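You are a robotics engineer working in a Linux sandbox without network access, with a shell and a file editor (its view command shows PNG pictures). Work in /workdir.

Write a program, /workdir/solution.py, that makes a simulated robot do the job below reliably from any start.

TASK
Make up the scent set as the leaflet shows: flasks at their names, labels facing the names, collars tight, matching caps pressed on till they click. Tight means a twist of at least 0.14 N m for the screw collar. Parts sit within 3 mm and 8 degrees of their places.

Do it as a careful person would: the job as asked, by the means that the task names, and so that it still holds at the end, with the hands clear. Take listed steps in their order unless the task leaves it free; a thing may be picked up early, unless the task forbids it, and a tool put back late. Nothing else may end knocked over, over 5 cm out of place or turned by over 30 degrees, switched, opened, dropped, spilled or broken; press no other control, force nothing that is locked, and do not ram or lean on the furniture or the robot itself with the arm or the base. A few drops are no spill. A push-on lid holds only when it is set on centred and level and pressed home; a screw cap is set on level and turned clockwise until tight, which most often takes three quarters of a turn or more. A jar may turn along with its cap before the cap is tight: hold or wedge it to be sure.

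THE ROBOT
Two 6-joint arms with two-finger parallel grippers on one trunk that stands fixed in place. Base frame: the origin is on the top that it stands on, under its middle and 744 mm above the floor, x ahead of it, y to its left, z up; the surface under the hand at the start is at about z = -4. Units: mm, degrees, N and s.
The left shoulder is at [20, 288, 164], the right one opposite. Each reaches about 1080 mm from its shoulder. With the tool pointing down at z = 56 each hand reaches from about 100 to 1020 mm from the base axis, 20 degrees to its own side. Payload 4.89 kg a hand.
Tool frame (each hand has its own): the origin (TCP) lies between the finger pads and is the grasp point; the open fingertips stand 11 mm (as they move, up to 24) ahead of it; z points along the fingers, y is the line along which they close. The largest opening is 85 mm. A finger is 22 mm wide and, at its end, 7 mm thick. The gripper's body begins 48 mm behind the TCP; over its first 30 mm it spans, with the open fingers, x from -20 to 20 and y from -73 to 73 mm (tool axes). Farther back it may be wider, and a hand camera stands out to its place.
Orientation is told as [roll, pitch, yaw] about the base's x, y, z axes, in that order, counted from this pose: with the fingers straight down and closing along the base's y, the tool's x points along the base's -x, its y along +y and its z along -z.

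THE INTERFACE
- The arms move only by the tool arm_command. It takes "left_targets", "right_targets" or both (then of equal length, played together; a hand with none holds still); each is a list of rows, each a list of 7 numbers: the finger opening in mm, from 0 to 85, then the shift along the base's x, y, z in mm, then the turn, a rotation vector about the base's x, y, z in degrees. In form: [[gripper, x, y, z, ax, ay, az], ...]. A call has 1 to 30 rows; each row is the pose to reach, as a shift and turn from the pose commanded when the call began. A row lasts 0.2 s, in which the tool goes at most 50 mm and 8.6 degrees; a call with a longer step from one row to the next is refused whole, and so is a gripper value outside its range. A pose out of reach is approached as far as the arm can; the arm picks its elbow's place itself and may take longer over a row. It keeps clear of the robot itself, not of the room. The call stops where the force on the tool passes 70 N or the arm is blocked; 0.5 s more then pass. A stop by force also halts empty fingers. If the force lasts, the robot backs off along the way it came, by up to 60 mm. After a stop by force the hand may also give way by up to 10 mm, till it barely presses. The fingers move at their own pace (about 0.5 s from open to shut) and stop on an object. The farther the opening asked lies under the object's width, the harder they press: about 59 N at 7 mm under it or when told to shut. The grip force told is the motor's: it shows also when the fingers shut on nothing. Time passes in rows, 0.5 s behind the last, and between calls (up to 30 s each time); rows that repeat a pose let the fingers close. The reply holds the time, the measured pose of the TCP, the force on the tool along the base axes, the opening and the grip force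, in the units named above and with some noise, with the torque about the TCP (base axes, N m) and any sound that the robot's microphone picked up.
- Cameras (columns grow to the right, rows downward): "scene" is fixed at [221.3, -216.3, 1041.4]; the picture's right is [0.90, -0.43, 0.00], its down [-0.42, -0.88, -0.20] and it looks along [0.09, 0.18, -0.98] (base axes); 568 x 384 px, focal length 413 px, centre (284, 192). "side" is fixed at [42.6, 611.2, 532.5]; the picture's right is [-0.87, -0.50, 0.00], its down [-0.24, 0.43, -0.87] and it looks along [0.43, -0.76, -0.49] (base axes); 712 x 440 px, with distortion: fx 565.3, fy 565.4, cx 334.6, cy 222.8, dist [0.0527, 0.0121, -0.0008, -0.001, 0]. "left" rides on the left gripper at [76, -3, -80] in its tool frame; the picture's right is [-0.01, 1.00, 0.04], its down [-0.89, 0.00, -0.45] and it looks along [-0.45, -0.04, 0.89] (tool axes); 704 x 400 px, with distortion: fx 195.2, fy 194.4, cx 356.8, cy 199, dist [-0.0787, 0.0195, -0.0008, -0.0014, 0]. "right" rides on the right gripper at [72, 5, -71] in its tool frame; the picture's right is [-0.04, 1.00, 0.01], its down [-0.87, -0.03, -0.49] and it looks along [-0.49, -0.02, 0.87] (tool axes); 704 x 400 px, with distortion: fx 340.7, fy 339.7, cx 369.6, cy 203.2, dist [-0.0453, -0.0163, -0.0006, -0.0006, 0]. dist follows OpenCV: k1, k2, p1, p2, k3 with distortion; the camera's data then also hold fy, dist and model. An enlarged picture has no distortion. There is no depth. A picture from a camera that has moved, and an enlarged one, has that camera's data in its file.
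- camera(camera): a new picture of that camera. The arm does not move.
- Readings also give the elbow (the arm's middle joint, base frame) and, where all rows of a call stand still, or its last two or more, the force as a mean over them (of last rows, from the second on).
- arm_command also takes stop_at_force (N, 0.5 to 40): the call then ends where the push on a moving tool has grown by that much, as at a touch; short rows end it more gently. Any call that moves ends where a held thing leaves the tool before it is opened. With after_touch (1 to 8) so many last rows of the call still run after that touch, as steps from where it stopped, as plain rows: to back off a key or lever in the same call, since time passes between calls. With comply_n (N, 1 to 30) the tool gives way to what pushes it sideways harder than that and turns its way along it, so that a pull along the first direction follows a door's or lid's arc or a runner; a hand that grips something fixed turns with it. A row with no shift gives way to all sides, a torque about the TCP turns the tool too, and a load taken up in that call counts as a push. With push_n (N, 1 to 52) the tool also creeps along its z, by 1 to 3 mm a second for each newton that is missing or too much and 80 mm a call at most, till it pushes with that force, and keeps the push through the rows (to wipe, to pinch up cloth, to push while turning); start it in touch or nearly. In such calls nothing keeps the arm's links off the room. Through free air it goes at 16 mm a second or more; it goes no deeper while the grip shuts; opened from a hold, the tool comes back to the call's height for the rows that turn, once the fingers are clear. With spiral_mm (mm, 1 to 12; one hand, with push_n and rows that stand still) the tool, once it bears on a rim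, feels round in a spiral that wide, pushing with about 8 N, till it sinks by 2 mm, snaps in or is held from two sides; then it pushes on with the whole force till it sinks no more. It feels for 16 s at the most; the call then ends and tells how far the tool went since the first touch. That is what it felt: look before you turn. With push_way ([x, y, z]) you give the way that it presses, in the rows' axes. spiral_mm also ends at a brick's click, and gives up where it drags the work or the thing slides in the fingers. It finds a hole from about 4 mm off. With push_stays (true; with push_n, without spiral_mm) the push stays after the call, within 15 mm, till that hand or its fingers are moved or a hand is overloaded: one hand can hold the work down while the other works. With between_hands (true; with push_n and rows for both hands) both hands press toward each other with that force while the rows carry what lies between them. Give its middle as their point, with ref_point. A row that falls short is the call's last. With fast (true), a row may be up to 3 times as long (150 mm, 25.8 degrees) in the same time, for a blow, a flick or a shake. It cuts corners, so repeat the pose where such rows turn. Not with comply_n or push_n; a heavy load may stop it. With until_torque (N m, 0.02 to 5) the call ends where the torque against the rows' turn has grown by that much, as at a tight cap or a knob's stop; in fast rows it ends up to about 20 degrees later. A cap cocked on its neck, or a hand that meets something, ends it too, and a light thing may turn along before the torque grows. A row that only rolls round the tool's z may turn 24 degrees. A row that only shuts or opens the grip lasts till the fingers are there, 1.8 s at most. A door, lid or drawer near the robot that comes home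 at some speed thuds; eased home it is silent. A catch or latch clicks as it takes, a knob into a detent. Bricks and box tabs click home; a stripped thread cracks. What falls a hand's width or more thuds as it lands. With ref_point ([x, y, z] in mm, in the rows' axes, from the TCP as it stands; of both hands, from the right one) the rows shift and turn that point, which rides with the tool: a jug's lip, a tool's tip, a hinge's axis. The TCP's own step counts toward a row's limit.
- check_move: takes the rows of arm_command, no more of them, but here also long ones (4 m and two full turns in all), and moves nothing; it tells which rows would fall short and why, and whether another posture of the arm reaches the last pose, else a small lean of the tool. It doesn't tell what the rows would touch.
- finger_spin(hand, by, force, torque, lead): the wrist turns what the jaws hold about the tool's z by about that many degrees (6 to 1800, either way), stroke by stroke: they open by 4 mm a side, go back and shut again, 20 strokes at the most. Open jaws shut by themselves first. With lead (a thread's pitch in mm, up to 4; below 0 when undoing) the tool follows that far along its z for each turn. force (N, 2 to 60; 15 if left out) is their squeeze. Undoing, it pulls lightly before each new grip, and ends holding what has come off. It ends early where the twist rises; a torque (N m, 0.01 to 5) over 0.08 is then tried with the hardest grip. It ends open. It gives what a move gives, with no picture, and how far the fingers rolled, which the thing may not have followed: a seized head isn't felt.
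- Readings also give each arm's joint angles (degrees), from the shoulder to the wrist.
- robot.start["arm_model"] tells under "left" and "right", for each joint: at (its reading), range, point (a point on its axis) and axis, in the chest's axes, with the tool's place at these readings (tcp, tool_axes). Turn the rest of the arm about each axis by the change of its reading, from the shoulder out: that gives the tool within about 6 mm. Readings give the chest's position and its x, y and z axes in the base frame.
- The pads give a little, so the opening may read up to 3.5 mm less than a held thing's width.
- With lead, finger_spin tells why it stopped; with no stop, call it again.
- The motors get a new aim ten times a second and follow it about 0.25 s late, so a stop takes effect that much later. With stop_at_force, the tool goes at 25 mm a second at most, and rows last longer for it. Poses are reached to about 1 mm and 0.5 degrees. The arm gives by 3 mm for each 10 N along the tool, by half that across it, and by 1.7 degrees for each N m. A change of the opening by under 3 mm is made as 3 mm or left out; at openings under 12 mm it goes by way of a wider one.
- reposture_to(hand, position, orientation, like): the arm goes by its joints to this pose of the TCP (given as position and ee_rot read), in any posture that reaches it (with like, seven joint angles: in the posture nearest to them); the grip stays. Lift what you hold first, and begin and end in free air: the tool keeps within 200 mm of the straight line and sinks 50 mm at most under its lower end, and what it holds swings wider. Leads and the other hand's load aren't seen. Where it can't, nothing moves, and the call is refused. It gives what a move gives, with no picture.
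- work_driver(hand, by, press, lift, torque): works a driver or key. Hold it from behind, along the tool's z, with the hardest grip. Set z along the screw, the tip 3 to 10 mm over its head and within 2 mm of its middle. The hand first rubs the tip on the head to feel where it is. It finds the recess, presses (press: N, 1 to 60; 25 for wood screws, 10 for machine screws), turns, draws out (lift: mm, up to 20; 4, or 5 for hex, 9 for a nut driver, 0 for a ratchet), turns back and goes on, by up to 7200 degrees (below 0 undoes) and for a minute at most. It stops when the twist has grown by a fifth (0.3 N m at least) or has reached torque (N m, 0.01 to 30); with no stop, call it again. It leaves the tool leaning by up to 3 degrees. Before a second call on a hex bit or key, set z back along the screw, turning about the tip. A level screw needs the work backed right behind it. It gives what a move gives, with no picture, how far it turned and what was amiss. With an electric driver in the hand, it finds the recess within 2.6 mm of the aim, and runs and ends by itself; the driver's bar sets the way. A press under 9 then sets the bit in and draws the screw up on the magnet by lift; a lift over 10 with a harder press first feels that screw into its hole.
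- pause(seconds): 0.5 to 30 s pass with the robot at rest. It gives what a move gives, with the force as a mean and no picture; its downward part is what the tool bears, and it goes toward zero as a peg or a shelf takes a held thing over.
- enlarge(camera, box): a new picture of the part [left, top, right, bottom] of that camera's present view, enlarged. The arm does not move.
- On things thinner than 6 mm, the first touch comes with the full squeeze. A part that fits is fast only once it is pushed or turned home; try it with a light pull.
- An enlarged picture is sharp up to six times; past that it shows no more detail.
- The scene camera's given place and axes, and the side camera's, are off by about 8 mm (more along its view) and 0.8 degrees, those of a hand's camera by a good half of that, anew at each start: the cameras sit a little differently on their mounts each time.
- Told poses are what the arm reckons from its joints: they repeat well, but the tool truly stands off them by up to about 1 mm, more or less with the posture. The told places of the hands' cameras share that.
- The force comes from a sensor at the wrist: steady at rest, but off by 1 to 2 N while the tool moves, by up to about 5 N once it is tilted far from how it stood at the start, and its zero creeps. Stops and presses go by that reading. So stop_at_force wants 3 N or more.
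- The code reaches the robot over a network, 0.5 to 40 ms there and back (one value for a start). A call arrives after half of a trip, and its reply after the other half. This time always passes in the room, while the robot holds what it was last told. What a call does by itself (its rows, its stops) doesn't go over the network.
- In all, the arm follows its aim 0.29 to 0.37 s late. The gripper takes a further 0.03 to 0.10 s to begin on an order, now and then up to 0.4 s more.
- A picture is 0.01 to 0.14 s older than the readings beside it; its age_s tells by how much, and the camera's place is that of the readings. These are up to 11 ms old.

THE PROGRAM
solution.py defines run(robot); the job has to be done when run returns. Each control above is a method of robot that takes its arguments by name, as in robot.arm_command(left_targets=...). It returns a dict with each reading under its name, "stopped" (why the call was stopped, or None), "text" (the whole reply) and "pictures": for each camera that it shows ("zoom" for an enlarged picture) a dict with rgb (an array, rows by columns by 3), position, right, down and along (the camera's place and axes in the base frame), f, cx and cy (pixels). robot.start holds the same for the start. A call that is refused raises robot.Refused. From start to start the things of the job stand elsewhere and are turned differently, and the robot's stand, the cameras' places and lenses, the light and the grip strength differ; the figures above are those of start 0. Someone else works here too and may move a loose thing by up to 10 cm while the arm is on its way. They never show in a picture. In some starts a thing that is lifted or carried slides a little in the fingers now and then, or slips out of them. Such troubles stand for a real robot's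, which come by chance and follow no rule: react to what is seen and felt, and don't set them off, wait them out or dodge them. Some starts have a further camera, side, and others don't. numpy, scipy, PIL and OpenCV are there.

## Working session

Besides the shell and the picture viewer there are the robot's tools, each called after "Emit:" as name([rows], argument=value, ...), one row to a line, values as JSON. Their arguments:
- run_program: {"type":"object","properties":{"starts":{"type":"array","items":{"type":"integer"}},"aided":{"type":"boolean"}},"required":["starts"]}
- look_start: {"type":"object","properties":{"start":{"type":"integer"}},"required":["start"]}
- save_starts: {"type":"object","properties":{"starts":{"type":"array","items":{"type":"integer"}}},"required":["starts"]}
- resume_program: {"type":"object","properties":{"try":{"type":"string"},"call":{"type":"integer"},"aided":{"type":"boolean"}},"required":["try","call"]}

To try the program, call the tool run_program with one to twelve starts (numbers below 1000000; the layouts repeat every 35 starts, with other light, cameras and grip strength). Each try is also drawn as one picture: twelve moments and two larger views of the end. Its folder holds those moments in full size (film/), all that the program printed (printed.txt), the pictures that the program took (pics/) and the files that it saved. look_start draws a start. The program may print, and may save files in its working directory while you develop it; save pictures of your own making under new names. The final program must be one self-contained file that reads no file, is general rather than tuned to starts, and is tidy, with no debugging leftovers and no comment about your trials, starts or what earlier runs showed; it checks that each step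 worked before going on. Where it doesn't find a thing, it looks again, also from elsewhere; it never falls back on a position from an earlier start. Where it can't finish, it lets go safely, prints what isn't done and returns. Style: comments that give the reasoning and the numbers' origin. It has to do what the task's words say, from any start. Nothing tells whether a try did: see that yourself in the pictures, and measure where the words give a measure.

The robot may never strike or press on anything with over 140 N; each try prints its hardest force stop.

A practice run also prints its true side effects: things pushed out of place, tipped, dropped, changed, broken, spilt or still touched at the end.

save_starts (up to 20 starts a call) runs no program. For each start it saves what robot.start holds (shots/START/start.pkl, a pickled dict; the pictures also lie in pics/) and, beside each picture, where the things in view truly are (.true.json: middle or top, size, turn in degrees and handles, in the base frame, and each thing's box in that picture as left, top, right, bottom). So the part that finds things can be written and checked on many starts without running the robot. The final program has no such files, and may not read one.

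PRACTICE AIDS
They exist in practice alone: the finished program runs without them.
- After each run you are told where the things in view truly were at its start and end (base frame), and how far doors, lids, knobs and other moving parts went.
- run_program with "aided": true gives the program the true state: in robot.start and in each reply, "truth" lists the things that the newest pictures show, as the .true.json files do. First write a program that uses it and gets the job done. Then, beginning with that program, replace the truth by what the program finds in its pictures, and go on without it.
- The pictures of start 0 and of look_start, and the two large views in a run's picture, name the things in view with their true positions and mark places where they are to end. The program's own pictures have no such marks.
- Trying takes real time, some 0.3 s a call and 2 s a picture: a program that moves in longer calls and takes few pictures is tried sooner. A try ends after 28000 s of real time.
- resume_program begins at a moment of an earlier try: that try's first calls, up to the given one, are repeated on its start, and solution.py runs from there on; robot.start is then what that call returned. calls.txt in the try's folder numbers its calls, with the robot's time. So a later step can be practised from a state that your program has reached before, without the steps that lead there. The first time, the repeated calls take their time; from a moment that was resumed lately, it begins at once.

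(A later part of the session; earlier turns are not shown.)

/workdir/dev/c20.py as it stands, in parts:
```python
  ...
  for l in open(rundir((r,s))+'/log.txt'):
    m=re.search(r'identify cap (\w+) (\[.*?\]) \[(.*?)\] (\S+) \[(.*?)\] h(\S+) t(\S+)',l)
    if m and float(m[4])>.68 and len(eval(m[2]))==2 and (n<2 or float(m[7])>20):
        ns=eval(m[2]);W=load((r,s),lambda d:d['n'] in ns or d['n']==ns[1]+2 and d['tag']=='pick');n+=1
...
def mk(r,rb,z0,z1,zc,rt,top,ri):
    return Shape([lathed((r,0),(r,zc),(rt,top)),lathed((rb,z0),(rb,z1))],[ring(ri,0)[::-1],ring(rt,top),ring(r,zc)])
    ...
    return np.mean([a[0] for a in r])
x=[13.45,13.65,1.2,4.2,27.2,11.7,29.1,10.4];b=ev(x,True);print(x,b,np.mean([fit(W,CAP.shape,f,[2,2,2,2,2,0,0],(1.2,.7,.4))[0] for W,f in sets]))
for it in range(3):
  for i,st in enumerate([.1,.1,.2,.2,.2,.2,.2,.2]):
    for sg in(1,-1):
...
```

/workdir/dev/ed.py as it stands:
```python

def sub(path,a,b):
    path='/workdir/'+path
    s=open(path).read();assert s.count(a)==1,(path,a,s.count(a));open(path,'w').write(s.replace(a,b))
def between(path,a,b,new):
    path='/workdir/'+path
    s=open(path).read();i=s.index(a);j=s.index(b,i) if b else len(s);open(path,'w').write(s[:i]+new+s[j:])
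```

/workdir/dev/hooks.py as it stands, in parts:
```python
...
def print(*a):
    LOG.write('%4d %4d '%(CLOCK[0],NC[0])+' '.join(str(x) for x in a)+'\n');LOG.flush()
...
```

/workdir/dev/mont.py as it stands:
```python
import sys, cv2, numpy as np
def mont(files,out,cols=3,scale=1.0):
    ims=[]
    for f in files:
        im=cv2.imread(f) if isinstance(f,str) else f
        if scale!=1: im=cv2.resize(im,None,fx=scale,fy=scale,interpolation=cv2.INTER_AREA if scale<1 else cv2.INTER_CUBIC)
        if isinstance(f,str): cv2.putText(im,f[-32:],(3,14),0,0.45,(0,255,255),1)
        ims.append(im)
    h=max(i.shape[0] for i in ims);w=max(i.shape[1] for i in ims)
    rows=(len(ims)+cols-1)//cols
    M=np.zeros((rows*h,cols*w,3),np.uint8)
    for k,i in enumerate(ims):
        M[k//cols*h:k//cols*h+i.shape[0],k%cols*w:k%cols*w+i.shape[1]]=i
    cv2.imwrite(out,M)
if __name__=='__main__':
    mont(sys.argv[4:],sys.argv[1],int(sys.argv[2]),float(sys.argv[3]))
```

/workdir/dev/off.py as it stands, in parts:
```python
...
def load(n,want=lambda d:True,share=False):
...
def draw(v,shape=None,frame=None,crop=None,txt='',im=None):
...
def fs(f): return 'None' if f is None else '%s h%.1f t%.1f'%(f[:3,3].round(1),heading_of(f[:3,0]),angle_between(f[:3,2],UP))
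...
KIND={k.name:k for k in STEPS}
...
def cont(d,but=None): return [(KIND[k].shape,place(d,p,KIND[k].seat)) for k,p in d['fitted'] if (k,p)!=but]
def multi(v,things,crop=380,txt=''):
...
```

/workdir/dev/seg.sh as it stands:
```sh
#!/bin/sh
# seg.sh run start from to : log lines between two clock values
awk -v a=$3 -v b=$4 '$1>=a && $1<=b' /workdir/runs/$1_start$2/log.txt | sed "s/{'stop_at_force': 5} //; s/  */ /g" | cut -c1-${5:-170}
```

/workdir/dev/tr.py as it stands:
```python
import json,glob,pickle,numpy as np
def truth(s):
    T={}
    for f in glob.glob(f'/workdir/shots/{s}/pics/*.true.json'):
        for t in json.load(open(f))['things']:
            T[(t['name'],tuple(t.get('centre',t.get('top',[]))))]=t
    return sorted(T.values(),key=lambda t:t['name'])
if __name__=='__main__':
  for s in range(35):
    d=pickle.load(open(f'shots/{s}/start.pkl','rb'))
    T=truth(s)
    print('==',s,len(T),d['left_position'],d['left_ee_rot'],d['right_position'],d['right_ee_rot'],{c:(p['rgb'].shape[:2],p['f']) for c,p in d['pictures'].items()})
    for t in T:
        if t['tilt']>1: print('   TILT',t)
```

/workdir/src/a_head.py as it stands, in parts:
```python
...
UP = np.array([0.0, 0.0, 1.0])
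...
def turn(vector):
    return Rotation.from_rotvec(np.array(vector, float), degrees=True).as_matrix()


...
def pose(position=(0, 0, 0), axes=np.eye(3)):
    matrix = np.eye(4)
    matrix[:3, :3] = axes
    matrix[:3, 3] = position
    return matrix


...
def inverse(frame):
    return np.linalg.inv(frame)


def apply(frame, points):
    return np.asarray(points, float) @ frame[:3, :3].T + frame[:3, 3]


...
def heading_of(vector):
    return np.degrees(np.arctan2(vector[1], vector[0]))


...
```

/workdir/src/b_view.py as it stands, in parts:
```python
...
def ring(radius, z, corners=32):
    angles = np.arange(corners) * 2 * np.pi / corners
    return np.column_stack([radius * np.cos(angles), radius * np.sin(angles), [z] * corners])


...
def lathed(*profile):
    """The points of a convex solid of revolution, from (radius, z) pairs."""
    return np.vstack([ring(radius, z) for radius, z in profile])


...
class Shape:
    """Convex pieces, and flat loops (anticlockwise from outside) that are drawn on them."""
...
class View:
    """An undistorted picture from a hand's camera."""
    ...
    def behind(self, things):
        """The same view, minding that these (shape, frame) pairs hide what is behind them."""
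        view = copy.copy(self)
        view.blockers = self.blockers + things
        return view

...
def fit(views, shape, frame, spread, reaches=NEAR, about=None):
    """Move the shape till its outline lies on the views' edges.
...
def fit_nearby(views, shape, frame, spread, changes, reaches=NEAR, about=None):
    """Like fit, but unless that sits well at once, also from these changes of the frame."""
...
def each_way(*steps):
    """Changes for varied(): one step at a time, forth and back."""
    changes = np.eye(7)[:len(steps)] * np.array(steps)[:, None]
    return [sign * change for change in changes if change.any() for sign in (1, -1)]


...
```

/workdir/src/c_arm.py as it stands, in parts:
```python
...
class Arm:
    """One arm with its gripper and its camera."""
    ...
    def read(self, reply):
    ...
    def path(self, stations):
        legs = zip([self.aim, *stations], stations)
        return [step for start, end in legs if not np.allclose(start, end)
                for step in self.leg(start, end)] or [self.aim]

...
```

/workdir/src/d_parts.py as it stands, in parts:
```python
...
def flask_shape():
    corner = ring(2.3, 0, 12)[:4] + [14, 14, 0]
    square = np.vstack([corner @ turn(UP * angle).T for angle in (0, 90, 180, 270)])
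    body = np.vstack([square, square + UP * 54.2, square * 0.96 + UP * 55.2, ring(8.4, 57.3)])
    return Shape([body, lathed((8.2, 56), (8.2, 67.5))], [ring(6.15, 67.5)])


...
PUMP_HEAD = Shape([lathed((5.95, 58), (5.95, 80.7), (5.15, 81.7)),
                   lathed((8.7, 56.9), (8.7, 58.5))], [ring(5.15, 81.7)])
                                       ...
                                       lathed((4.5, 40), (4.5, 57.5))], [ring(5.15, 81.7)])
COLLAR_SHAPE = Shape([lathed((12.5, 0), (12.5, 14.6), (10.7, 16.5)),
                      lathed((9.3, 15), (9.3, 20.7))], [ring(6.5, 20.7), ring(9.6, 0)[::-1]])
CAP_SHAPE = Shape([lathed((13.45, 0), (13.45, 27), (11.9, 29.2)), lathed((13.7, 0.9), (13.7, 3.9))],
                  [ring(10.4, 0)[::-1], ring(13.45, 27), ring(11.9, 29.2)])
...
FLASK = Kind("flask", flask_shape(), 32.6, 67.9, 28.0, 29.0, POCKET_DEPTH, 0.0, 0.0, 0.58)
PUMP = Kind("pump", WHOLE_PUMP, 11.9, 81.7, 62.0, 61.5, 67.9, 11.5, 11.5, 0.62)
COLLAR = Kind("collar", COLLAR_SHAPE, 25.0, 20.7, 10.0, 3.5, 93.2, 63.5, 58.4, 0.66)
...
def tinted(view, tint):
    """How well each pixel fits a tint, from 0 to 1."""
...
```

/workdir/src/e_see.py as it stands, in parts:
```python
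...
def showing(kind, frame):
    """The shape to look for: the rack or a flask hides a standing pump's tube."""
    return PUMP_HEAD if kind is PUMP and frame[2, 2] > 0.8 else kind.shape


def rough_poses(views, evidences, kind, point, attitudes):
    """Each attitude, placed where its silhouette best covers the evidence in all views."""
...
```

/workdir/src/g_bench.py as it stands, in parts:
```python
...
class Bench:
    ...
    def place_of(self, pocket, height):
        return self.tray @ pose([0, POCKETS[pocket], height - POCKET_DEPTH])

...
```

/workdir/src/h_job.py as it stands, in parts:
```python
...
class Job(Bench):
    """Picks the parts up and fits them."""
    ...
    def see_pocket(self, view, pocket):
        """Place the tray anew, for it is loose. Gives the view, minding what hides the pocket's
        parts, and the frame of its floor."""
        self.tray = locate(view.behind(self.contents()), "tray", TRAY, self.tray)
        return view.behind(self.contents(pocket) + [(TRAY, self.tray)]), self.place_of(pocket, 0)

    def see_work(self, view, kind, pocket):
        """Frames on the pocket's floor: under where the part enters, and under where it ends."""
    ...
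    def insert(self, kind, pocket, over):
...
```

```bash
cd /workdir && cat > dev/c23.py <<'E'
exec(open('/workdir/dev/off.py').read())
cases=pickle.load(open('dev/cases.pkl','rb'))
def mkview(d):
    a=Arm.__new__(Arm);a.table_saturation=.3;a.__dict__.update(d['arm']);a.white=np.float32(a.white);v=View(d['pic'],a);v.d=d;v.n=d['n'];v.raw=d['pic']['rgb'];return v
ims=[]
for key,n,kn,f,ds,p,th,tf in cases:
    if kn not in('collar','pump') or tf is None: continue
    k=KIND[kn];a,b=map(mkview,ds);d=b.d
    s0,seen=fit([a.behind(cont(a.d))],showing(k,f),f,[2,2,0,0,0,0,0])
    held=inverse(a.arm.tool)@seen
    tool=b.arm.tool;pads = pose(apply(tool, [0, 0, 15]), turn(UP * heading_of(tool[:3, 1])))
    s2,f2=fit([b],k.shape,tool@held,[.3,.15,4,4,.3,0,0],about=pads)
    j=Job.__new__(Job);j.tray=d['tray'];j.fitted=[(KIND[x],y) for x,y in d['fitted']]
    try: entry,rest=j.see_work(b.behind([(k.shape,f2)]),k,p)
    except Failed as e: continue
    ax=turn(UP*heading_of(-tool[:3,0]))
    e1=ax.T@(apply(f2,UP*k.top/2)-th['centre']);e2=ax.T@(apply(rest,UP*34)-tf['centre']);e3=ax.T@(j.place_of(p,34)[:3,3]-tf['centre'])
    if abs((e1-e2)[0])>1.3:
        print(key,n,kn,e1.round(1),e2.round(1),e3.round(1))
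        if len(ims)<8: d['tray']=j.tray;ims.append(multi(b,[(FLASK.shape,rest),(k.shape,f2)]+[(PUMP_HEAD,entry@pose(UP*11.5))]*(k is COLLAR),440,str(key)))
mont(ims,'dev/m1.png',4)
E
python dev/c23.py
```

```text
(14, 0) 109 collar [-0.9  0.1  0.7] [ 0.7 -0.1 -0.1] [ 0.1 -0.2 -0.1]
(14, 14) 81 pump [-0.3  0.3  0.4] [ 1.4  2.8 -0. ] [-0.8  0.4 -0. ]
(14, 27) 124 collar [-0.4  0.6  0.7] [1.4 0.3 0.5] [0.8 0.2 0.5]
(16, 1) 273 collar [-0.5  0.1  0.7] [ 2.3 -0.  -0.6] [-0.   0.5 -0.6]
(16, 10) 119 collar [-1.2  0.1  0.4] [ 0.4 -0.5  0.5] [-0.3  0.2  0.5]
(16, 10) 130 collar [-1.1 -0.4  0. ] [ 0.3 -0.3  0.5] [-0.3  0.2  0.5]
(16, 17) 140 collar [ 0.1 -1.   0.6] [ 1.5 -0.5 -0.2] [ 1.1 -0.4 -0.2]
(16, 17) 151 collar [-0.3 -1.1  0.8] [ 1.3 -0.5 -0.2] [ 0.6 -0.2 -0.2]
(16, 22) 149 collar [-0.9 -0.2  0.3] [ 0.9  0.1 -0.3] [ 0.4  0.9 -0.3]
(16, 22) 419 collar [0.5 1.8 0.4] [-0.9  1.5  0.5] [-1.3  1.4  0.5]
(16, 27) 112 pump [-1.4 -0.2 -0.8] [ 0.7  0.1 -0.1] [-0.2  0.3 -0.1]
(16, 28) 107 collar [-0.6 -0.4 -0.3] [0.9 0.7 0.6] [-0.8  0.8  0.6]
(16, 5) 112 collar [-0.9  0.   1. ] [1.  0.4 0.2] [0.4 0.3 0.2]
(16, 6) 66 pump [-0.4 -0.5 -2.1] [ 1.9 -0.2 -1.1] [ 1.  -0.1 -1.1]
(16, 6) 74 pump [-1.1 -0.   0.3] [ 1.2 -0.4 -1.1] [ 1.2 -0.  -1.1]
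(16, 6) 136 pump [-0.  -0.1 -0.7] [ 1.3  0.4 -1.1] [ 1.1  0.3 -1.1]
(16, 6) 155 collar [-0.6 -0.  -0.2] [ 1.8  1.4 -0.3] [ 1.9  2.5 -0.3]
(16, 6) 216 collar [-1.2 -0.   1. ] [ 0.8  1.  -0.3] [-0.   1.3 -0.3]
(16, 6) 242 collar [0.2 0.  0.5] [ 2.1  0.6 -0.3] [ 0.7  0.4 -0.3]
(16, 6) 262 collar [-0.4  0.4  0.7] [ 2.5  0.8 -0.3] [ 0.9  0.1 -0.3]
(16, 6) 283 collar [-0.3 -0.5  0.5] [ 1.6  0.2 -0.3] [ 0.1 -0.4 -0.3]
```

View /workdir/dev/m1.png

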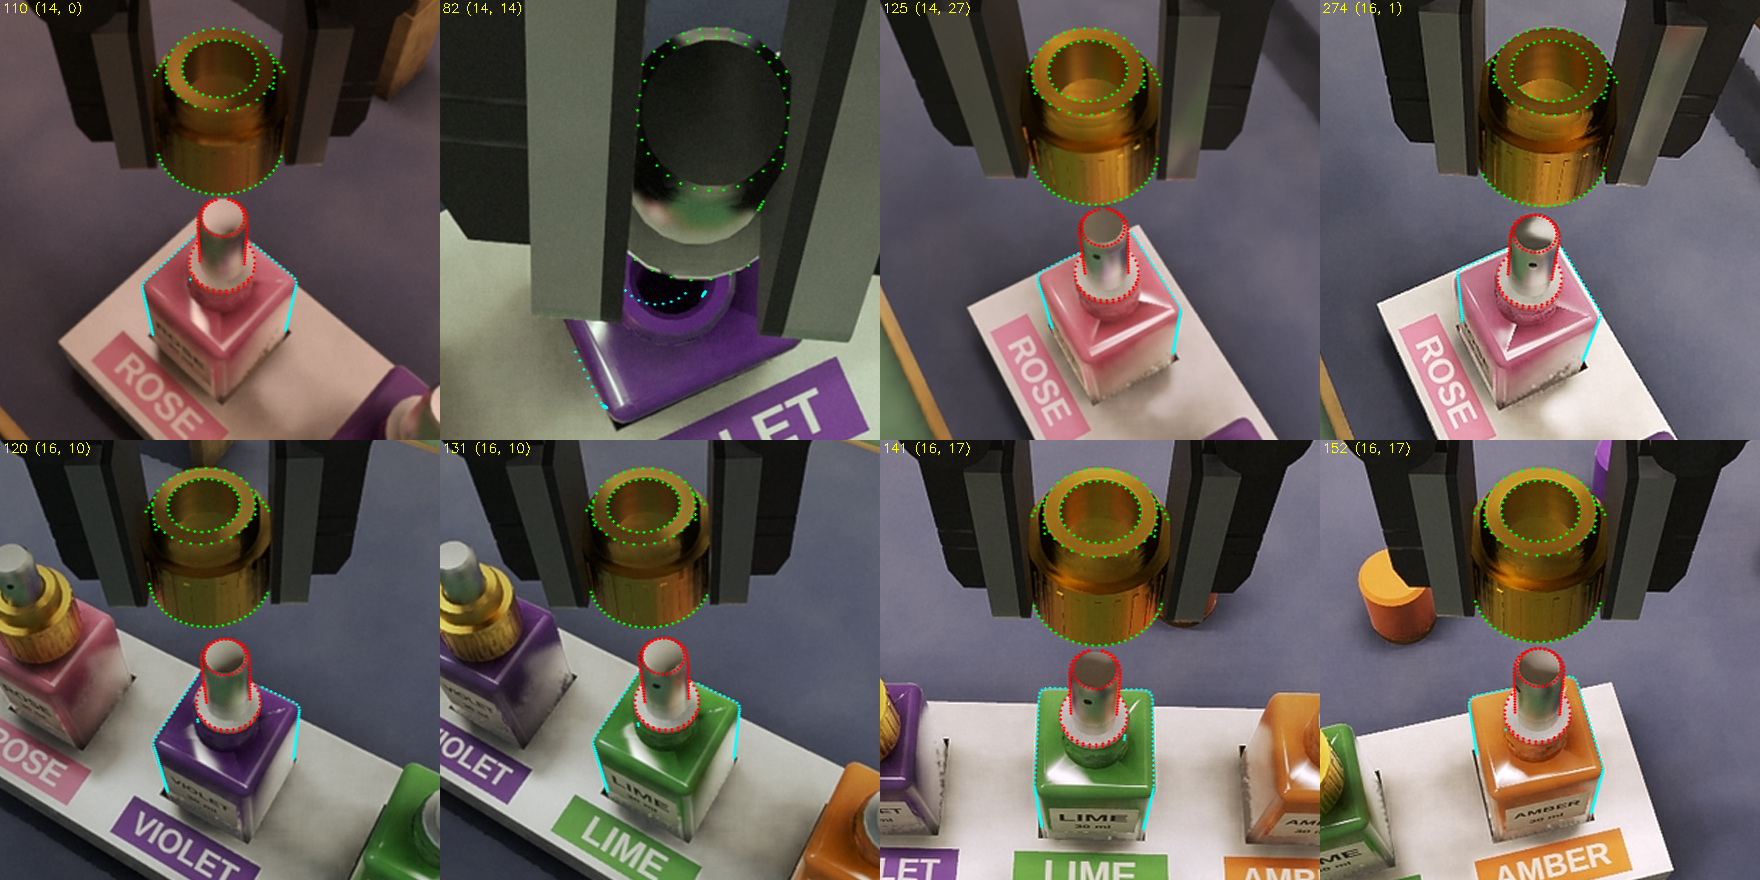

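```bash
cd /workdir && sed -e 's/identify cap/identify collar/; s/CAP/COLLAR/g; s/float(m\[4\])>.68/float(m[4])>.75/' dev/c20.py > dev/c24.py && python - <<'E'
exec(open('dev/ed.py').read())
between('dev/c24.py','def mk(','def ev','''def mk(r,z1,r2,z2,rt,top,ri):
    return Shape([lathed((r,0),(r,z1),(r2,z2)),lathed((rt,15),(rt,top))],[ring(ri,top),ring(9.6,0)[::-1],ring(r,z1)])
''')
sub('dev/c24.py','x=[13.45,13.65,1.2,4.2,27.2,11.7,29.1,10.4]','x=[12.5,14.6,10.7,16.5,9.3,20.7,6.5]')
sub('dev/c24.py','[.1,.1,.2,.2,.2,.2,.2,.2]','[.1,.2,.2,.2,.1,.2,.1]')
E
python dev/c24.py &
cat > dev/c25.py <<'E'
exec(open('/workdir/dev/off.py').read())
cases=pickle.load(open('dev/cases.pkl','rb'))
def mkview(d):
    a=Arm.__new__(Arm);a.table_saturation=.3;a.__dict__.update(d['arm']);a.white=np.float32(a.white);v=View(d['pic'],a);v.d=d;v.n=d['n'];v.raw=d['pic']['rgb'];return v
R={}
for key,n,kn,f,ds,p,th,tf in cases:
    if kn=='flask' or tf is None: continue
    k=KIND[kn];a,b=map(mkview,ds);d=b.d
    s0,seen=fit([a.behind(cont(a.d))],showing(k,f),f,[2,2,0,0,0,0,0])
    held=inverse(a.arm.tool)@seen
    tool=b.arm.tool;pads = pose(apply(tool, [0, 0, 15]), turn(UP * heading_of(tool[:3, 1])))
    s2,f2=fit([b],k.shape,tool@held,[.3,.15,4,4,.3,0,0],about=pads)
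    j=Job.__new__(Job);j.tray=d['tray'];j.fitted=[(KIND[x],y) for x,y in d['fitted']]
    try: entry,rest=j.see_work(b.behind([(k.shape,f2)]),k,p)
    except Failed as e: continue
    ax=turn(UP*heading_of(-tool[:3,0]))
    e0=ax.T@(apply(tool@inverse(a.arm.tool)@f,UP*k.top/2)-th['centre'])
    e1=ax.T@(apply(f2,UP*k.top/2)-th['centre']);e2=ax.T@(apply(rest,UP*34)-tf['centre']);e3=ax.T@(j.place_of(p,34)[:3,3]-tf['centre'])
    R.setdefault(kn,[]).append([e0[0],*e1,*e2[:2],*e3[:2],*(e2-e3)[:2],*(e1-e2)[:2],*(e1-e3)[:2],*(e1-(e2+e3)/2)[:2]])
print('geo x| held xyz | flask xy | tray xy | flask-tray | held-flask | held-tray | held-mean')
for kn,r in R.items():
    r=np.array(r);print(kn,len(r));print(' mean',np.nanmean(r,0));print(' sd  ',np.nanstd(r,0))
E
python dev/c25.py; wait
```

```text
geo x| held xyz | flask xy | tray xy | flask-tray | held-flask | held-tray | held-mean
pump 55
 mean [ 0.13 -0.12 -0.01 -0.27  0.26  0.17 -0.28  0.09  0.54  0.08 -0.38 -0.18  0.16 -0.1  -0.11 -0.14]
 sd   [0.59 0.68 0.61 0.63 0.61 0.69 0.58 0.57 0.44 0.43 0.72 0.47 0.74 0.4  0.69 0.39]
collar 51
 mean [-0.14 -0.23 -0.11  0.21  0.57  0.13 -0.12  0.32  0.69 -0.19 -0.8  -0.24 -0.11 -0.43 -0.45 -0.34]
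 sd   [0.59 0.58 0.59 0.53 0.78 0.58 0.73 0.66 0.57 0.42 0.89 0.48 0.89 0.59 0.84 0.49]
cap 45
 mean [-0.   -0.01 -0.02 -0.17 -0.02  0.   -0.22  0.24  0.2  -0.24  0.01 -0.02  0.21 -0.26  0.11 -0.14]
 sd   [0.67 0.6  0.4  0.43 0.51 0.49 0.57 0.57 0.22 0.21 0.46 0.42 0.54 0.51 0.49 0.45]
14 [3, 3, 3, 3, 3, 3, 3, 3, 3, 3, 3, 3, 3, 3]
[12.5, 14.6, 10.7, 16.5, 9.3, 20.7, 6.5] 0.7635306 0.783743
[12.8, 15.4, 10.7, 16.5, 9.3, 20.7, 6.6] 0.94377166
[12.7, 15.4, 10.7, 16.5, 9.3, 20.7, 6.6] 0.9456578
[12.7, 15.4, 10.7, 16.5, 9.3, 20.7, 6.6] 0.94546974
[np.float64(-0.6), np.float64(-0.6), np.float64(0.1), np.float64(0.0), np.float64(0.0), np.float64(-0.1), np.float64(0.0), np.float64(-0.1), np.float64(-0.7), np.float64(-0.8), np.float64(-0.7), np.float64(-0.1), np.float64(0.1), np.float64(0.2)]
```

```bash
cd /workdir && python - <<'E'
exec(open('dev/ed.py').read())
between('src/d_parts.py','COLLAR_SHAPE =','CAP_SHAPE =','''COLLAR_SHAPE = Shape([lathed((12.7, 0), (12.7, 15.4), (10.7, 16.5)), lathed((9.3, 15), (9.3, 20.7))],
                     [ring(9.6, 0)[::-1], ring(12.7, 15.4), ring(6.6, 20.7)])
''')
sub('dev/c25.py',"    R.setdefault(kn","    if kn=='collar':print(key,n,e1.round(1),e2[:2].round(1),e3[:2].round(1),(ax.T@(entry-rest)[:3,3])[:2].round(1))\n    R.setdefault(kn")
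E
python dev/c25.py
```

```text
(14, 0) 109 [-0.8  0.1  0.5] [ 0.7 -0.1] [ 0.1 -0.2] [-0.5 -0.7]
(14, 14) 131 [-0.2 -0.9  0.2] [ 0.5 -0.6] [ 0.  -0.7] [-0.4  1. ]
(14, 14) 144 [ 0.3 -1.3  0.1] [ 0.4 -1.1] [-1.  -0.7] [-0.   0.3]
(14, 14) 153 [ 0.  -0.5 -0.2] [ 0.8 -0.9] [ 0.3 -1.1] [-0.4  0.9]
(14, 14) 162 [-0.  -0.8  0.5] [ 0.  -0.7] [-0.6 -0.6] [-0.5 -0.1]
(14, 27) 124 [-0.2  0.6  0.5] [1.4 0.3] [0.8 0.2] [-0.8 -0.1]
(14, 5) 115 [-0.3 -0.5  0.5] [0.3 0. ] [-0.5  1. ] [ 0.4 -0.4]
(16, 0) 112 [-0.1  0.2 -0.4] [0.2 0.3] [-0.5  0.5] [-0.3 -0.5]
(16, 0) 127 [ 0.2  0.3 -0.3] [ 0.8 -0.3] [-0.  -0.2] [ 0.5 -0.5]
(16, 0) 136 [ 0.5 -0.2 -0.3] [0.5 0. ] [-0.3  1.1] [-0.6  0.4]
(16, 0) 151 [ 0.   0.4 -0.6] [0.8 0.2] [-0.3  0.7] [-0.7 -0.2]
(16, 1) 273 [-0.4  0.1  0.7] [ 2.3 -0. ] [-0.   0.5] [-2.4  0.3]
(16, 1) 282 [-0.5 -0.4  0.7] [0.2 0. ] [-0.6  0.5] [ 0.1 -0.5]
(16, 1) 291 [ 0.7  0.2 -0.3] [ 0.6 -0.1] [-0.1 -0.1] [-0.5 -1.1]
(16, 1) 300 [0.5 0.4 0.8] [0.7 0.3] [-0.   0.7] [0.2 0. ]
(16, 10) 110 [-0.5 -0.5 -0.1] [-0.1 -0. ] [-0.3  0.2] [-0.5  0. ]
(16, 10) 119 [-1.1  0.1  0.4] [ 0.4 -0.5] [-0.3  0.2] [-0.2 -0.9]
(16, 10) 130 [-1.  -0.4  0. ] [ 0.3 -0.3] [-0.3  0.2] [-0.6 -0.6]
(16, 10) 139 [-0.2 -0.4 -0.3] [0.3 0. ] [-0.2  0.4] [-1.1 -0.6]
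(16, 17) 112 [ 0.6 -1.2  0.2] [ 0.6 -1.1] [ 0.6 -1. ] [-0.4 -0.1]
(16, 17) 131 [ 1.3 -1.1 -0.6] [ 1.1 -0.7] [ 0.3 -0.6] [-0.8 -0.5]
(16, 17) 140 [ 0.3 -1.   0.5] [ 1.5 -0.5] [ 1.1 -0.4] [0.1 0.5]
(16, 17) 151 [-0.1 -1.1  0.7] [ 1.3 -0.5] [ 0.7 -0.2] [-0.6 -0.5]
(16, 2) 212 [-1.  -0.  -0.1] [-0.4 -0. ] [-1.7  0.2] [ 0.2 -0.2]
(16, 2) 221 [-0.1 -0.2 -0.7] [-0.8  0.4] [-1.5  0.7] [ 0.1 -0.7]
(16, 2) 230 [-0.6 -0.3 -0.4] [ 0.2 -0.2] [-0.4  0.6] [ 0.3 -0.6]
(16, 22) 149 [-0.8 -0.2  0.2] [0.9 0.1] [0.4 0.9] [-0.4  0.1]
(16, 22) 258 [0.4 1.6 0.4] [0.4 1.2] [-0.4  1.2] [-0.2 -0.5]
(16, 22) 280 [ 0.5 -0.6  0.2] [ 1.  -0.6] [ 0.4 -0.4] [-1.  -0.7]
(16, 22) 419 [0.5 1.9 0.3] [-0.9  1.5] [-1.3  1.4] [-0.1  0.6]
(16, 27) 219 [ 0.9  0.  -0.5] [1.5 0.4] [0.4 0.9] [-1.4 -1.3]
(16, 27) 228 [ 0.5 -0.7  0.1] [0.9 0.1] [0.6 0.4] [-1.6 -0.6]
(16, 27) 237 [0.  0.1 0.2] [0.7 0. ] [-0.   0.1] [ 0.  -0.8]
(16, 28) 107 [-0.5 -0.4 -0.3] [0.9 0.7] [-0.8  0.8] [-0.8 -0.8]
(16, 28) 120 [-0.3 -0.2  0.9] [-0.6  0.3] [-1.1  0.1] [-0.4  0.3]
(16, 28) 129 [-1.   0.1  0.5] [-0.2  0.3] [-0.6  0.9] [0.1 0.6]
(16, 5) 112 [-0.8  0.   1. ] [1.  0.4] [0.4 0.3] [ 0.  -0.7]
(16, 5) 127 [ 0.6  0.2 -0.7] [0.1 0. ] [-0.5  0.6] [ 0.2 -0.1]
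(16, 5) 142 [ 0.4  0.5 -0.3] [1.  0.4] [-0.3  0.8] [ 0.3 -0.3]
(16, 5) 153 [ 0.4 -0.  -0.7] [ 0.6 -0.4] [-0.2 -0.3] [-0.4 -0.9]
(16, 6) 155 [-0.5 -0.  -0.1] [1.8 1.4] [1.9 2.5] [-0.1 -0.6]
(16, 6) 176 [-0.4 -0.7  0.2] [0.5 0.8] [0.8 0.6] [-0.8 -0.9]
(16, 6) 188 [-0.6  0.5  1.2] [0.4 0.7] [0.8 0.6] [-0.2  0.2]
(16, 6) 216 [-1.  -0.1  0.9] [0.9 1. ] [-0.   1.3] [-1.5  0.9]
(16, 6) 242 [0.3 0.  0.6] [2.1 0.6] [0.7 0.4] [-2.3  1.2]
(16, 6) 262 [-0.2  0.3  0.6] [2.5 0.8] [0.9 0.1] [-2.4  1.2]
(16, 6) 283 [-0.1 -0.5  0.4] [1.6 0.2] [ 0.1 -0.4] [-2.3  1.2]
(16, 6) 319 [-0.7 -0.4  0.9] [-1.1  1. ] [ 0.3 -0.3] [-1.3  1.1]
(16, 7) 247 [-0.7  0.   0.4] [-0.6  0. ] [-0.7  0.1] [-0.5  0.5]
(16, 7) 256 [0.2 0.3 0.4] [-0.7  0.7] [-1.7  0.7] [-0.4 -0.8]
(16, 7) 265 [-1.   0.4  0.8] [-0.5  0.6] [-1.4  0.9] [-0.   0.1]
geo x| held xyz | flask xy | tray xy | flask-tray | held-flask | held-tray | held-mean
pump 55
 mean [ 0.13 -0.12 -0.01 -0.27  0.26  0.17 -0.28  0.09  0.54  0.08 -0.38 -0.18  0.16 -0.1  -0.11 -0.14]
 sd   [0.59 0.68 0.61 0.63 0.61 0.69 0.58 0.57 0.44 0.43 0.72 0.47 0.74 0.4  0.69 0.39]
collar 51
 mean [-0.14 -0.14 -0.12  0.19  0.57  0.13 -0.12  0.32  0.7  -0.19 -0.71 -0.25 -0.01 -0.44 -0.36 -0.34]
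 sd   [0.59 0.56 0.6  0.49 0.78 0.58 0.73 0.66 0.57 0.42 0.86 0.47 0.86 0.6  0.81 0.5 ]
cap 45
 mean [-0.   -0.01 -0.02 -0.17  0.05  0.   -0.22  0.24  0.26 -0.24 -0.05 -0.02  0.21 -0.26  0.08 -0.14]
 sd   [0.67 0.6  0.4  0.43 0.52 0.47 0.57 0.57 0.22 0.2  0.45 0.41 0.54 0.51 0.49 0.45]
```

```bash
cd /workdir && cat > dev/c26.py <<'E'
src=open('/workdir/dev/c16.py').read()
exec(src[:src.index('def mk')])
cases=pickle.load(open('dev/cases.pkl','rb'))
def mkview(d):
    a=Arm.__new__(Arm);a.table_saturation=.3;a.__dict__.update(d['arm']);a.white=np.float32(a.white);v=View(d['pic'],a);v.d=d;v.n=d['n'];v.raw=d['pic']['rgb'];return v
L=[]
for key,n,kn,f,ds,p,th,tf in cases:
    if kn not in('pump','collar') or tf is None: continue
    k=KIND[kn];b=mkview(ds[1]);d=b.d
    j=Job.__new__(Job);j.tray=d['tray'];j.fitted=[(KIND[x],y) for x,y in d['fitted']]
    w,pl=j.see_pocket(b.behind([(k.shape,b.arm.tool@d['held'])]),p)
    if kn=='collar':w=w.behind([(PUMP_HEAD,pl@pose(UP*11.5))])
    L.append((kn,w,pl,turn(UP*heading_of(-b.arm.tool[:3,0]))))
def mk(w,r,z1,k,z2,rn,top):
    corner = ring(r, 0, 12)[:4] + [w-r, w-r, 0]
    square = np.vstack([corner @ turn(UP * angle).T for angle in (0, 90, 180, 270)])
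    body = np.vstack([square, square + UP * z1, square * k + UP * z2, ring(8.4, 57.3)])
    return Shape([body, lathed((rn, 56), (rn, top))], [ring(6.15, top)])
for x in ([16.3,2.3,54.2,.96,55.2,8.2,67.5],[16.3,2.3,54.6,.96,56,8.2,67.9],[16.3,2.3,55,.97,56.2,8.2,67.9],[16.4,2.,54.6,.97,55.8,8.3,67.9],[16.5,2.3,54.2,.97,55.6,8.2,67.9],[16.3,1.8,53.6,.96,55.2,8.4,67.9]):
    S=mk(*x);r=[(t,fit(W,S,f,sp,(1.5,.8,.5))) for t,W,f,sp in sets]
    o=[]
    for kn in('pump','collar'):
        e=np.array([[s,*(ax.T@(g-pl)[:3,3])[:2]] for k,w,pl,ax in L if k==kn for s,g in [fit([w],S,pl,[2,2,0,0,0,1,0],(2,1.2,.7,.6))]]);o+=[kn,np.median(e,0),e.std(0)[1:]]
    print(x,'%.3f %.3f'%(np.mean([a[0] for t,a in r if t=='tray']),np.mean([a[0] for t,a in r if t=='free'])),'z %.2f'%np.median([a[1][2,3]-(s[1][0].d['tray']@pose(-UP*25))[2,3] for (t,a),s in zip(r,sets) if t=='free']),*o)
E
python dev/c26.py
```

```text
[16.3, 2.3, 54.2, 0.96, 55.2, 8.2, 67.5] 0.878 0.816 z 0.48 pump [0.86 0.51 0.08] [0.4  0.27] collar [ 0.83  0.69 -0.11] [0.48 0.46]
[16.3, 2.3, 54.6, 0.96, 56, 8.2, 67.9] 0.864 0.779 z -0.01 pump [0.86 0.34 0.06] [0.34 0.27] collar [ 0.81  0.47 -0.16] [0.49 0.46]
[16.3, 2.3, 55, 0.97, 56.2, 8.2, 67.9] 0.848 0.736 z -0.13 pump [0.85 0.27 0.05] [0.34 0.27] collar [ 0.8   0.24 -0.18] [0.55 0.46]
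[16.4, 2.0, 54.6, 0.97, 55.8, 8.3, 67.9] 0.821 0.721 z -0.12 pump [0.8  0.34 0.05] [0.35 0.28] collar [ 0.74  0.39 -0.19] [0.59 0.5 ]
[16.5, 2.3, 54.2, 0.97, 55.6, 8.2, 67.9] 0.849 0.712 z -0.12 pump [0.81 0.34 0.03] [0.34 0.27] collar [ 0.73  0.42 -0.22] [0.62 0.51]
[16.3, 1.8, 53.6, 0.96, 55.2, 8.4, 67.9] 0.844 0.764 z 0.21 pump [0.83 0.47 0.08] [0.37 0.28] collar [ 0.8   0.99 -0.14] [0.49 0.47]
```

```bash
cd /workdir && python - <<'E'
exec(open('dev/ed.py').read())
sub('src/d_parts.py','square + UP * 54.2, square * 0.96 + UP * 55.2','square + UP * 54.5, square * 0.96 + UP * 55.7')
sub('src/d_parts.py','(8.2, 67.5))], [ring(6.15, 67.5)]','(8.2, 67.8))], [ring(6.15, 67.8)]')
E
dev/seg.sh 016 7 425 765 150 | grep -E "identify|=====|plan" | head -30; dev/seg.sh 016 1 480 720 150 | grep -E "identify|=====|plan" | tail -22
```

```text
 438 379 identify pump pale [118, 120] [447.2 288.4 68.9] 0.43 [444.0 289.3 21.2] h-1.5 t3.8
 451 387 identify pump pale [122, 124] [444.5 242.5 68.9] 0.20 [459.6 289.1 71.6] h-23.3 t71.9
 463 395 identify pump pale [126, 128] [446.8 334.3 68.9] 0.23 [427.7 312.0 35.5] h-163.9 t32.0
 471 403 identify pump pale [130, 132] [449.9 392.5 68.9] 0.30 [450.1 411.0 11.6] h-68.0 t8.5
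 487 411 identify pump pale [134, 136] [392.1 525.8 68.9] 0.00 None
 507 440 identify pump pale [145, 147] [447.1 289.8 68.9] 0.45 [444.4 290.4 21.1] h-1.5 t4.2
 523 448 identify pump pale [149, 151] [445.0 389.4 68.9] 0.30 [460.6 308.8 68.9] h-179.5 t90.8
 537 456 identify pump pale [153, 155] [448.8 236.1 68.9] 0.29 [452.9 297.0 66.5] h0.9 t90.7
 550 464 identify pump pale [157, 159] [452.6 205.3 68.9] 0.29 [418.3 179.0 56.0] h130.5 t26.5
 563 472 identify pump pale [161, 163] [451.4 337.2 68.9] 0.22 [454.0 425.7 81.5] h-3.6 t93.0
 585 481 identify pump pale [165, 167] [406.8 513.0 68.9] 0.00 None
 596 489 identify pump pale [169, 171] [ 253.5 -151.2 68.9] 0.19 [223.5 -90.6 27.5] h23.7 t45.8
 621 521 identify pump pale [180, 182] [ 468.4 -113.1 68.8] 0.32 [505.1 -56.3 44.1] h-2.7 t91.9
 634 529 identify pump pale [184, 186] [419.1 -33.8 43.4] 0.23 [437.6 34.8 29.1] h-13.1 t88.8
 647 537 identify pump pale [188, 190] [ 469.1 -142.1 68.8] 0.26 [491.7 -74.4 63.2] h-3.0 t88.2
 658 545 identify pump pale [192, 194] [469.2 -87.2 68.8] 0.31 [491.3 -21.7 68.3] h-0.8 t93.9
 671 553 identify pump pale [196, 198] [ 404.7 -150.8 43.4] 0.00 None
 690 582 identify pump pale [207, 209] [479.4 -98.0 68.8] 0.28 [ 515.5 -142.0 9.1] h-157.3 t44.8
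 704 590 identify pump pale [211, 213] [ 478.6 -123.9 68.8] 0.34 [509.8 -62.7 34.7] h-0.7 t93.2
 717 598 identify pump pale [215, 217] [421.9 -32.2 43.4] 0.24 [447.8 31.6 29.8] h-21.2 t89.2
 730 606 identify pump pale [219, 221] [480.2 -69.0 68.8] 0.29 [ 496.6 -142.0 56.1] h178.3 t92.0
 743 614 identify pump pale [223, 225] [ 461.6 -382.6 68.8] 0.00 None
 749 622 identify pump pale [227, 229] [386.7 -37.2 68.8] 0.23 [454.4 -20.6 3.1] h-65.8 t44.2
 763 630 identify pump pale [231, 233] [ 475.6 -224.4 68.8] 0.00 None
 765 632 ===== pump 3 False real 895
 489 415 ===== pump 2 True real 557
 496 423 identify pump pale [144, 146] [447.8 245.2 63.1] 0.27 [463.4 211.5 22.6] h-0.6 t12.4
 506 431 identify pump pale [148, 150] [445.6 147.7 63.1] 0.26 [456.4 95.3 90.8] h173.9 t102.7
 526 460 identify pump pale [159, 161] [444.1 196.9 63.1] 0.40 [442.6 199.4 17.2] h-45.7 t5.1
 539 468 identify pump pale [163, 165] [441.7 153.3 63.1] 0.30 [418.1 161.4 53.1] h-1.1 t7.5
 550 476 identify pump pale [167, 169] [410.8 464.2 63.1] 0.00 None
 555 484 identify pump pale [171, 173] [445.1 240.6 63.1] 0.00 None
 561 492 identify pump pale [175, 177] [436.4 501.5 63.1] 0.00 None
 581 521 identify pump pale [186, 188] [444.3 198.3 63.1] 0.39 [439.2 196.2 20.7] h-1.3 t1.8
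 595 529 identify pump pale [190, 192] [448.3 244.8 63.1] 0.25 [462.2 215.0 29.4] h-1.0 t8.5
 604 537 identify pump pale [194, 196] [446.1 147.3 63.1] 0.24 [439.2 130.9 46.8] h-156.1 t23.6
 613 545 identify pump pale [198, 200] [440.9 306.2 63.1] 0.31 [439.7 310.2 9.0] h-1.3 t2.2
 628 553 identify pump pale [202, 204] [416.6 456.8 63.1] 0.00 None
 637 561 identify pump pale [206, 208] [471.8 189.0 63.1] 0.33 [448.2 204.3 55.1] h-1.2 t7.0
 656 569 identify pump pale [210, 212] [434.8 421.4 63.1] 0.00 None
 681 601 identify pump pale [221, 223] [ 368.8 -313.4 38.4] 0.27 [ 407.6 -342.5 -3.9] h-118.1 t50.3
 695 609 identify pump pale [225, 227] [ 453.1 -174.0 38.4] 0.00 None
 704 617 identify pump pale [229, 231] [444.9 200.0 62.6] 0.85 [443.6 197.4 8.1] h-1.2 t0.3
 704 621 plan [443.3 197.2 91.5] y119 l0 cost 2.6 -> [289.5 -89.6 193.7] y29 l0 True
```

```bash
cd /workdir && cat > dev/c27.py <<'E'
exec(open('/workdir/dev/off.py').read())
ims=[]
for key,ns,P in (((16,7),[118,120],[447.2,288.4,68.9]),((16,1),[159,161],[444.1,196.9,63.1]),((16,1),[186,188],[444.3,198.3,63.1])):
    W=load(key,lambda d:d['n'] in ns);d=W[0].d;fl=d['tray']@pose(-UP*25);P=np.array(P)
    ev=[tinted(v,'pale') for v in W]
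    r=rough_poses(W,ev,PUMP,P,[fl[:3,:3]])[0];print('rough',r[0],fs(r[1]))
    g=pose(P,fl[:3,:3])@pose(-UP*58)
    s,f=fit_nearby(W,PUMP_HEAD,g,[3,3,3,4,4,0,0],each_way(3,3,3),about=g@pose(UP*62));print('direct',s,fs(f))
    for v,e in zip(W,ev):
        ims+=[draw(v,PUMP.shape,r[1],280,v.n),draw(v,PUMP.shape,r[1],280,'',cv2.cvtColor(np.uint8(e*255),cv2.COLOR_GRAY2BGR)),draw(v,PUMP_HEAD,f,280,'%.2f'%s)]
mont(ims,'dev/m1.png',6)
E
python dev/c27.py
```

```text
rough 0.4934313047293273 [440.  285.8  26.2] h-1.5 t0.0
direct 0.8732889 [445.9 289.4  11.3] h-1.5 t0.4
rough 0.5921961227952128 [439.3 193.7  21.3] h-1.3 t0.0
direct 0.851204 [442.8 197.6   8.1] h-1.3 t0.3
rough 0.5986781296319048 [439.7 194.4  20.6] h-1.3 t0.0
direct 0.8508219 [442.6 197.8   8.1] h-1.3 t0.4
```

```bash
cd /workdir && dev/seg.sh 016 2 140 240 190 | grep -v see_; echo; dev/seg.sh 016 28 180 240 230; echo; dev/seg.sh 016 31 60 130 170; python - <<'E'
import sys;sys.path.insert(0,'dev')
from mont import mont
import cv2,glob
mont([cv2.imread(glob.glob(f'shots/{s}/pics/*scene.png')[0]) for s in (2,28,31)],'dev/m1.png',3)
E
```

```text
 151 132 pick v40 0.90 d[ 0.2 -0.5 0.0] s0.7
 151 132 pick w 31.8 held [ 0.3 -0.4 50.6]
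 159 138 > [281.3, 96.8, 80.7] F [0.3, 0.3, -0.5] w 31.8 {'stopped': 'touch'}
 159 139 is_down False gap 14.0
 166 146 > [282.3, 97.2, 67.6] F [0.1, 0.0, 0.8] w 31.8 {'stopped': 'touch'}
 166 146 is_down True gap 1.1
 174 151 inspect [ 0.5 -0.3 0.0]
 174 151 ===== flask 1 True real 183
 179 159 identify flask lime [47, 49] [344.5 252.6 40.9] 0.80 [344.2 251.8 7.5] h32.9 t0.2
 179 161 plan [344.1 251.8 58.1] y33 l0 cost 0.0 -> [280.5 33.1 112.8] y-2 l0 True
 192 166 pick v52 0.97 d[-0.1 -0.4 0.0] s0.3
 192 166 pick w 31.8 held [ 0.5 -0.6 50.4]
 200 171 > [281.8, 32.9, 67.7] F [0.9, 0.9, -0.2] w 31.8 {'stopped': 'touch'}
 200 171 is_down True gap 1.6
 204 176 inspect [ 0.9 -0.4 0.0]
 204 176 ===== flask 2 True real 220
 216 192 identify flask amber [55, 57] [252.6 422.4 40.9] 0.68 [246.7 417.1 14.3] h177.9 t92.7
 216 205 amber flask: the flask is out of the left arm's reach
 236 228 identify flask amber [59, 61] [247.7 444.2 13.0] 0.71 [246.8 417.1 10.3] h177.3 t89.2
 236 240 amber flask: the flask is out of the right arm's reach

 182 146 > [288.2, 7.0, 71.6] F [0.2, 0.1, 0.8] w 33.1 {'stopped': 'touch'}
 182 146 is_down True gap 1.5
 186 151 see_fitted v49 0.92 d[0.5 0.1 0.0] r[ 0.0 0.0 -0.5]
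 186 151 inspect [0.5 0.2 0.0]
 186 151 ===== flask 2 True real 194
 193 162 identify flask amber [50, 52] [198.0 308.1 16.8] 0.69 [212.4 310.7 14.6] h-89.7 t89.0
 193 166 plan [176.9 310.5 24.6] y0 l44 cost 1.6 -> [399.9 44.7 35.5] y-80 l43 False
 205 167 > {} [180.7, 306.9, 160.1] F [1.5, 0.8, -1.2] w 46.8 {'stopped': "stopped in row 23 (left hand): the arm was blocked (arm near the robot's body); the comman", 'stops so far': 1}
 205 167 amber flask: the left arm stopped in row 23 (left hand): the arm was blocked (arm near the robot's body); the commanded pose is now the measured one
 206 168 > {} [180.6, 306.9, 160.0] F [1.4, 0.9, -1.4] w 58.0 {'stops so far': 1}
 206 169 > {} [180.6, 306.8, 174.8] F [1.1, 1.1, -2.1] w 58.0 {'stops so far': 1}
 209 174 > {} [161.8, 301.0, 177.4] F [-0.7, -0.4, -0.2] w 84.8 {'stopped': "stopped in row 11 (left hand): the arm was blocked (arm near the robot's body); the comman", 'stops so far': 2}
 209 174 amber flask: the left arm stopped in row 11 (left hand): the arm was blocked (arm near the robot's body); the commanded pose is now the measured one
 210 175 > {} [162.0, 300.9, 177.4] F [-0.8, -0.4, 0.0] w 84.8 {'stops so far': 2}
 211 176 > {} [161.9, 301.0, 177.4] F [-0.6, -0.7, -0.2] w 84.8 {'stops so far': 2}
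 213 185 > {} [165.6, 287.7, 177.8] F [-0.8, 0.9, -1.1] w 84.8 {'stops so far': 2}
 218 194 > {} [223.2, 282.8, 148.3] F [0.2, -0.1, 0.4] w 84.8 {'stops so far': 2}
 218 196 identify flask amber [54, 56] [184.3 310.6 15.1] 0.76 [212.1 310.0 15.7] h-90.6 t90.3
 218 207 amber flask: the flask is out of the left arm's reach
 222 208 > {} [223.0, 283.0, 148.2] F [0.3, 0.0, 0.3] w 84.8 {'stops so far': 2}
 223 209 > {} [223.5, 283.0, 175.0] F [0.4, 0.2, -0.5] w 84.8 {'stops so far': 2}
 228 210 > {} [510.4, 299.8, 290.0] F [-0.5, -0.4, 0.3] w 84.8 {'stops so far': 2}
 233 218 > {} [205.9, 265.6, 148.6] F [0.1, -0.9, 0.6] w 85.1 {'stops so far': 2}
 237 228 > {} [228.6, 332.5, 148.0] F [0.2, 0.1, 1.0] w 85.1 {'stops so far': 2}
 237 230 identify flask amber [58, 60] [184.1 310.3 15.5] 0.68 [212.8 309.8 15.6] h-90.4 t88.6
 237 244 amber flask: the flask is out of the right arm's reach

 77 78 identify flask rose [21, 23] [269.3 480.3 38.9] 0.75 [268.6 471.3 10.0] h-172.3 t90.0
 77 89 plan [261.3 522.8 19.7] y97 l44 cost 24.3 -> [381.6 131.7 56.3] y-84 l46 False
 89 92 > [261.5, 522.6, 57.7] F [0.7, 0.1, 1.2] w 46.4 {'stopped': 'touch'}
 89 92 rose flask: the hand met something on its way down to the flask
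 98 112 identify flask rose [26, 28] [264.9 498.7 10.0] 0.80 [268.4 471.4 10.3] h-172.1 t89.9
 98 126 rose flask: the flask is out of the left arm's reach
 116 165 identify flask rose [30, 32] [264.6 498.8 10.4] 0.77 [268.0 471.4 9.0] h-172.4 t89.9
 116 179 rose flask: the flask is out of the right arm's reach
 122 181 ===== flask 0 False real 169
 123 182 > {} [266.4, 458.9, 199.7] F [-0.1, 0.1, 0.0] w 85.2 {'right hand out of reach, approached as far as the arm can': 'row 2 (row 2: joint 3 at its end (1 is at the
 123 202 violet flask: the tray was not found
 125 224 violet flask: the tray was not found
 127 246 violet flask: the tray was not found
 129 268 violet flask: the tray was not found
```

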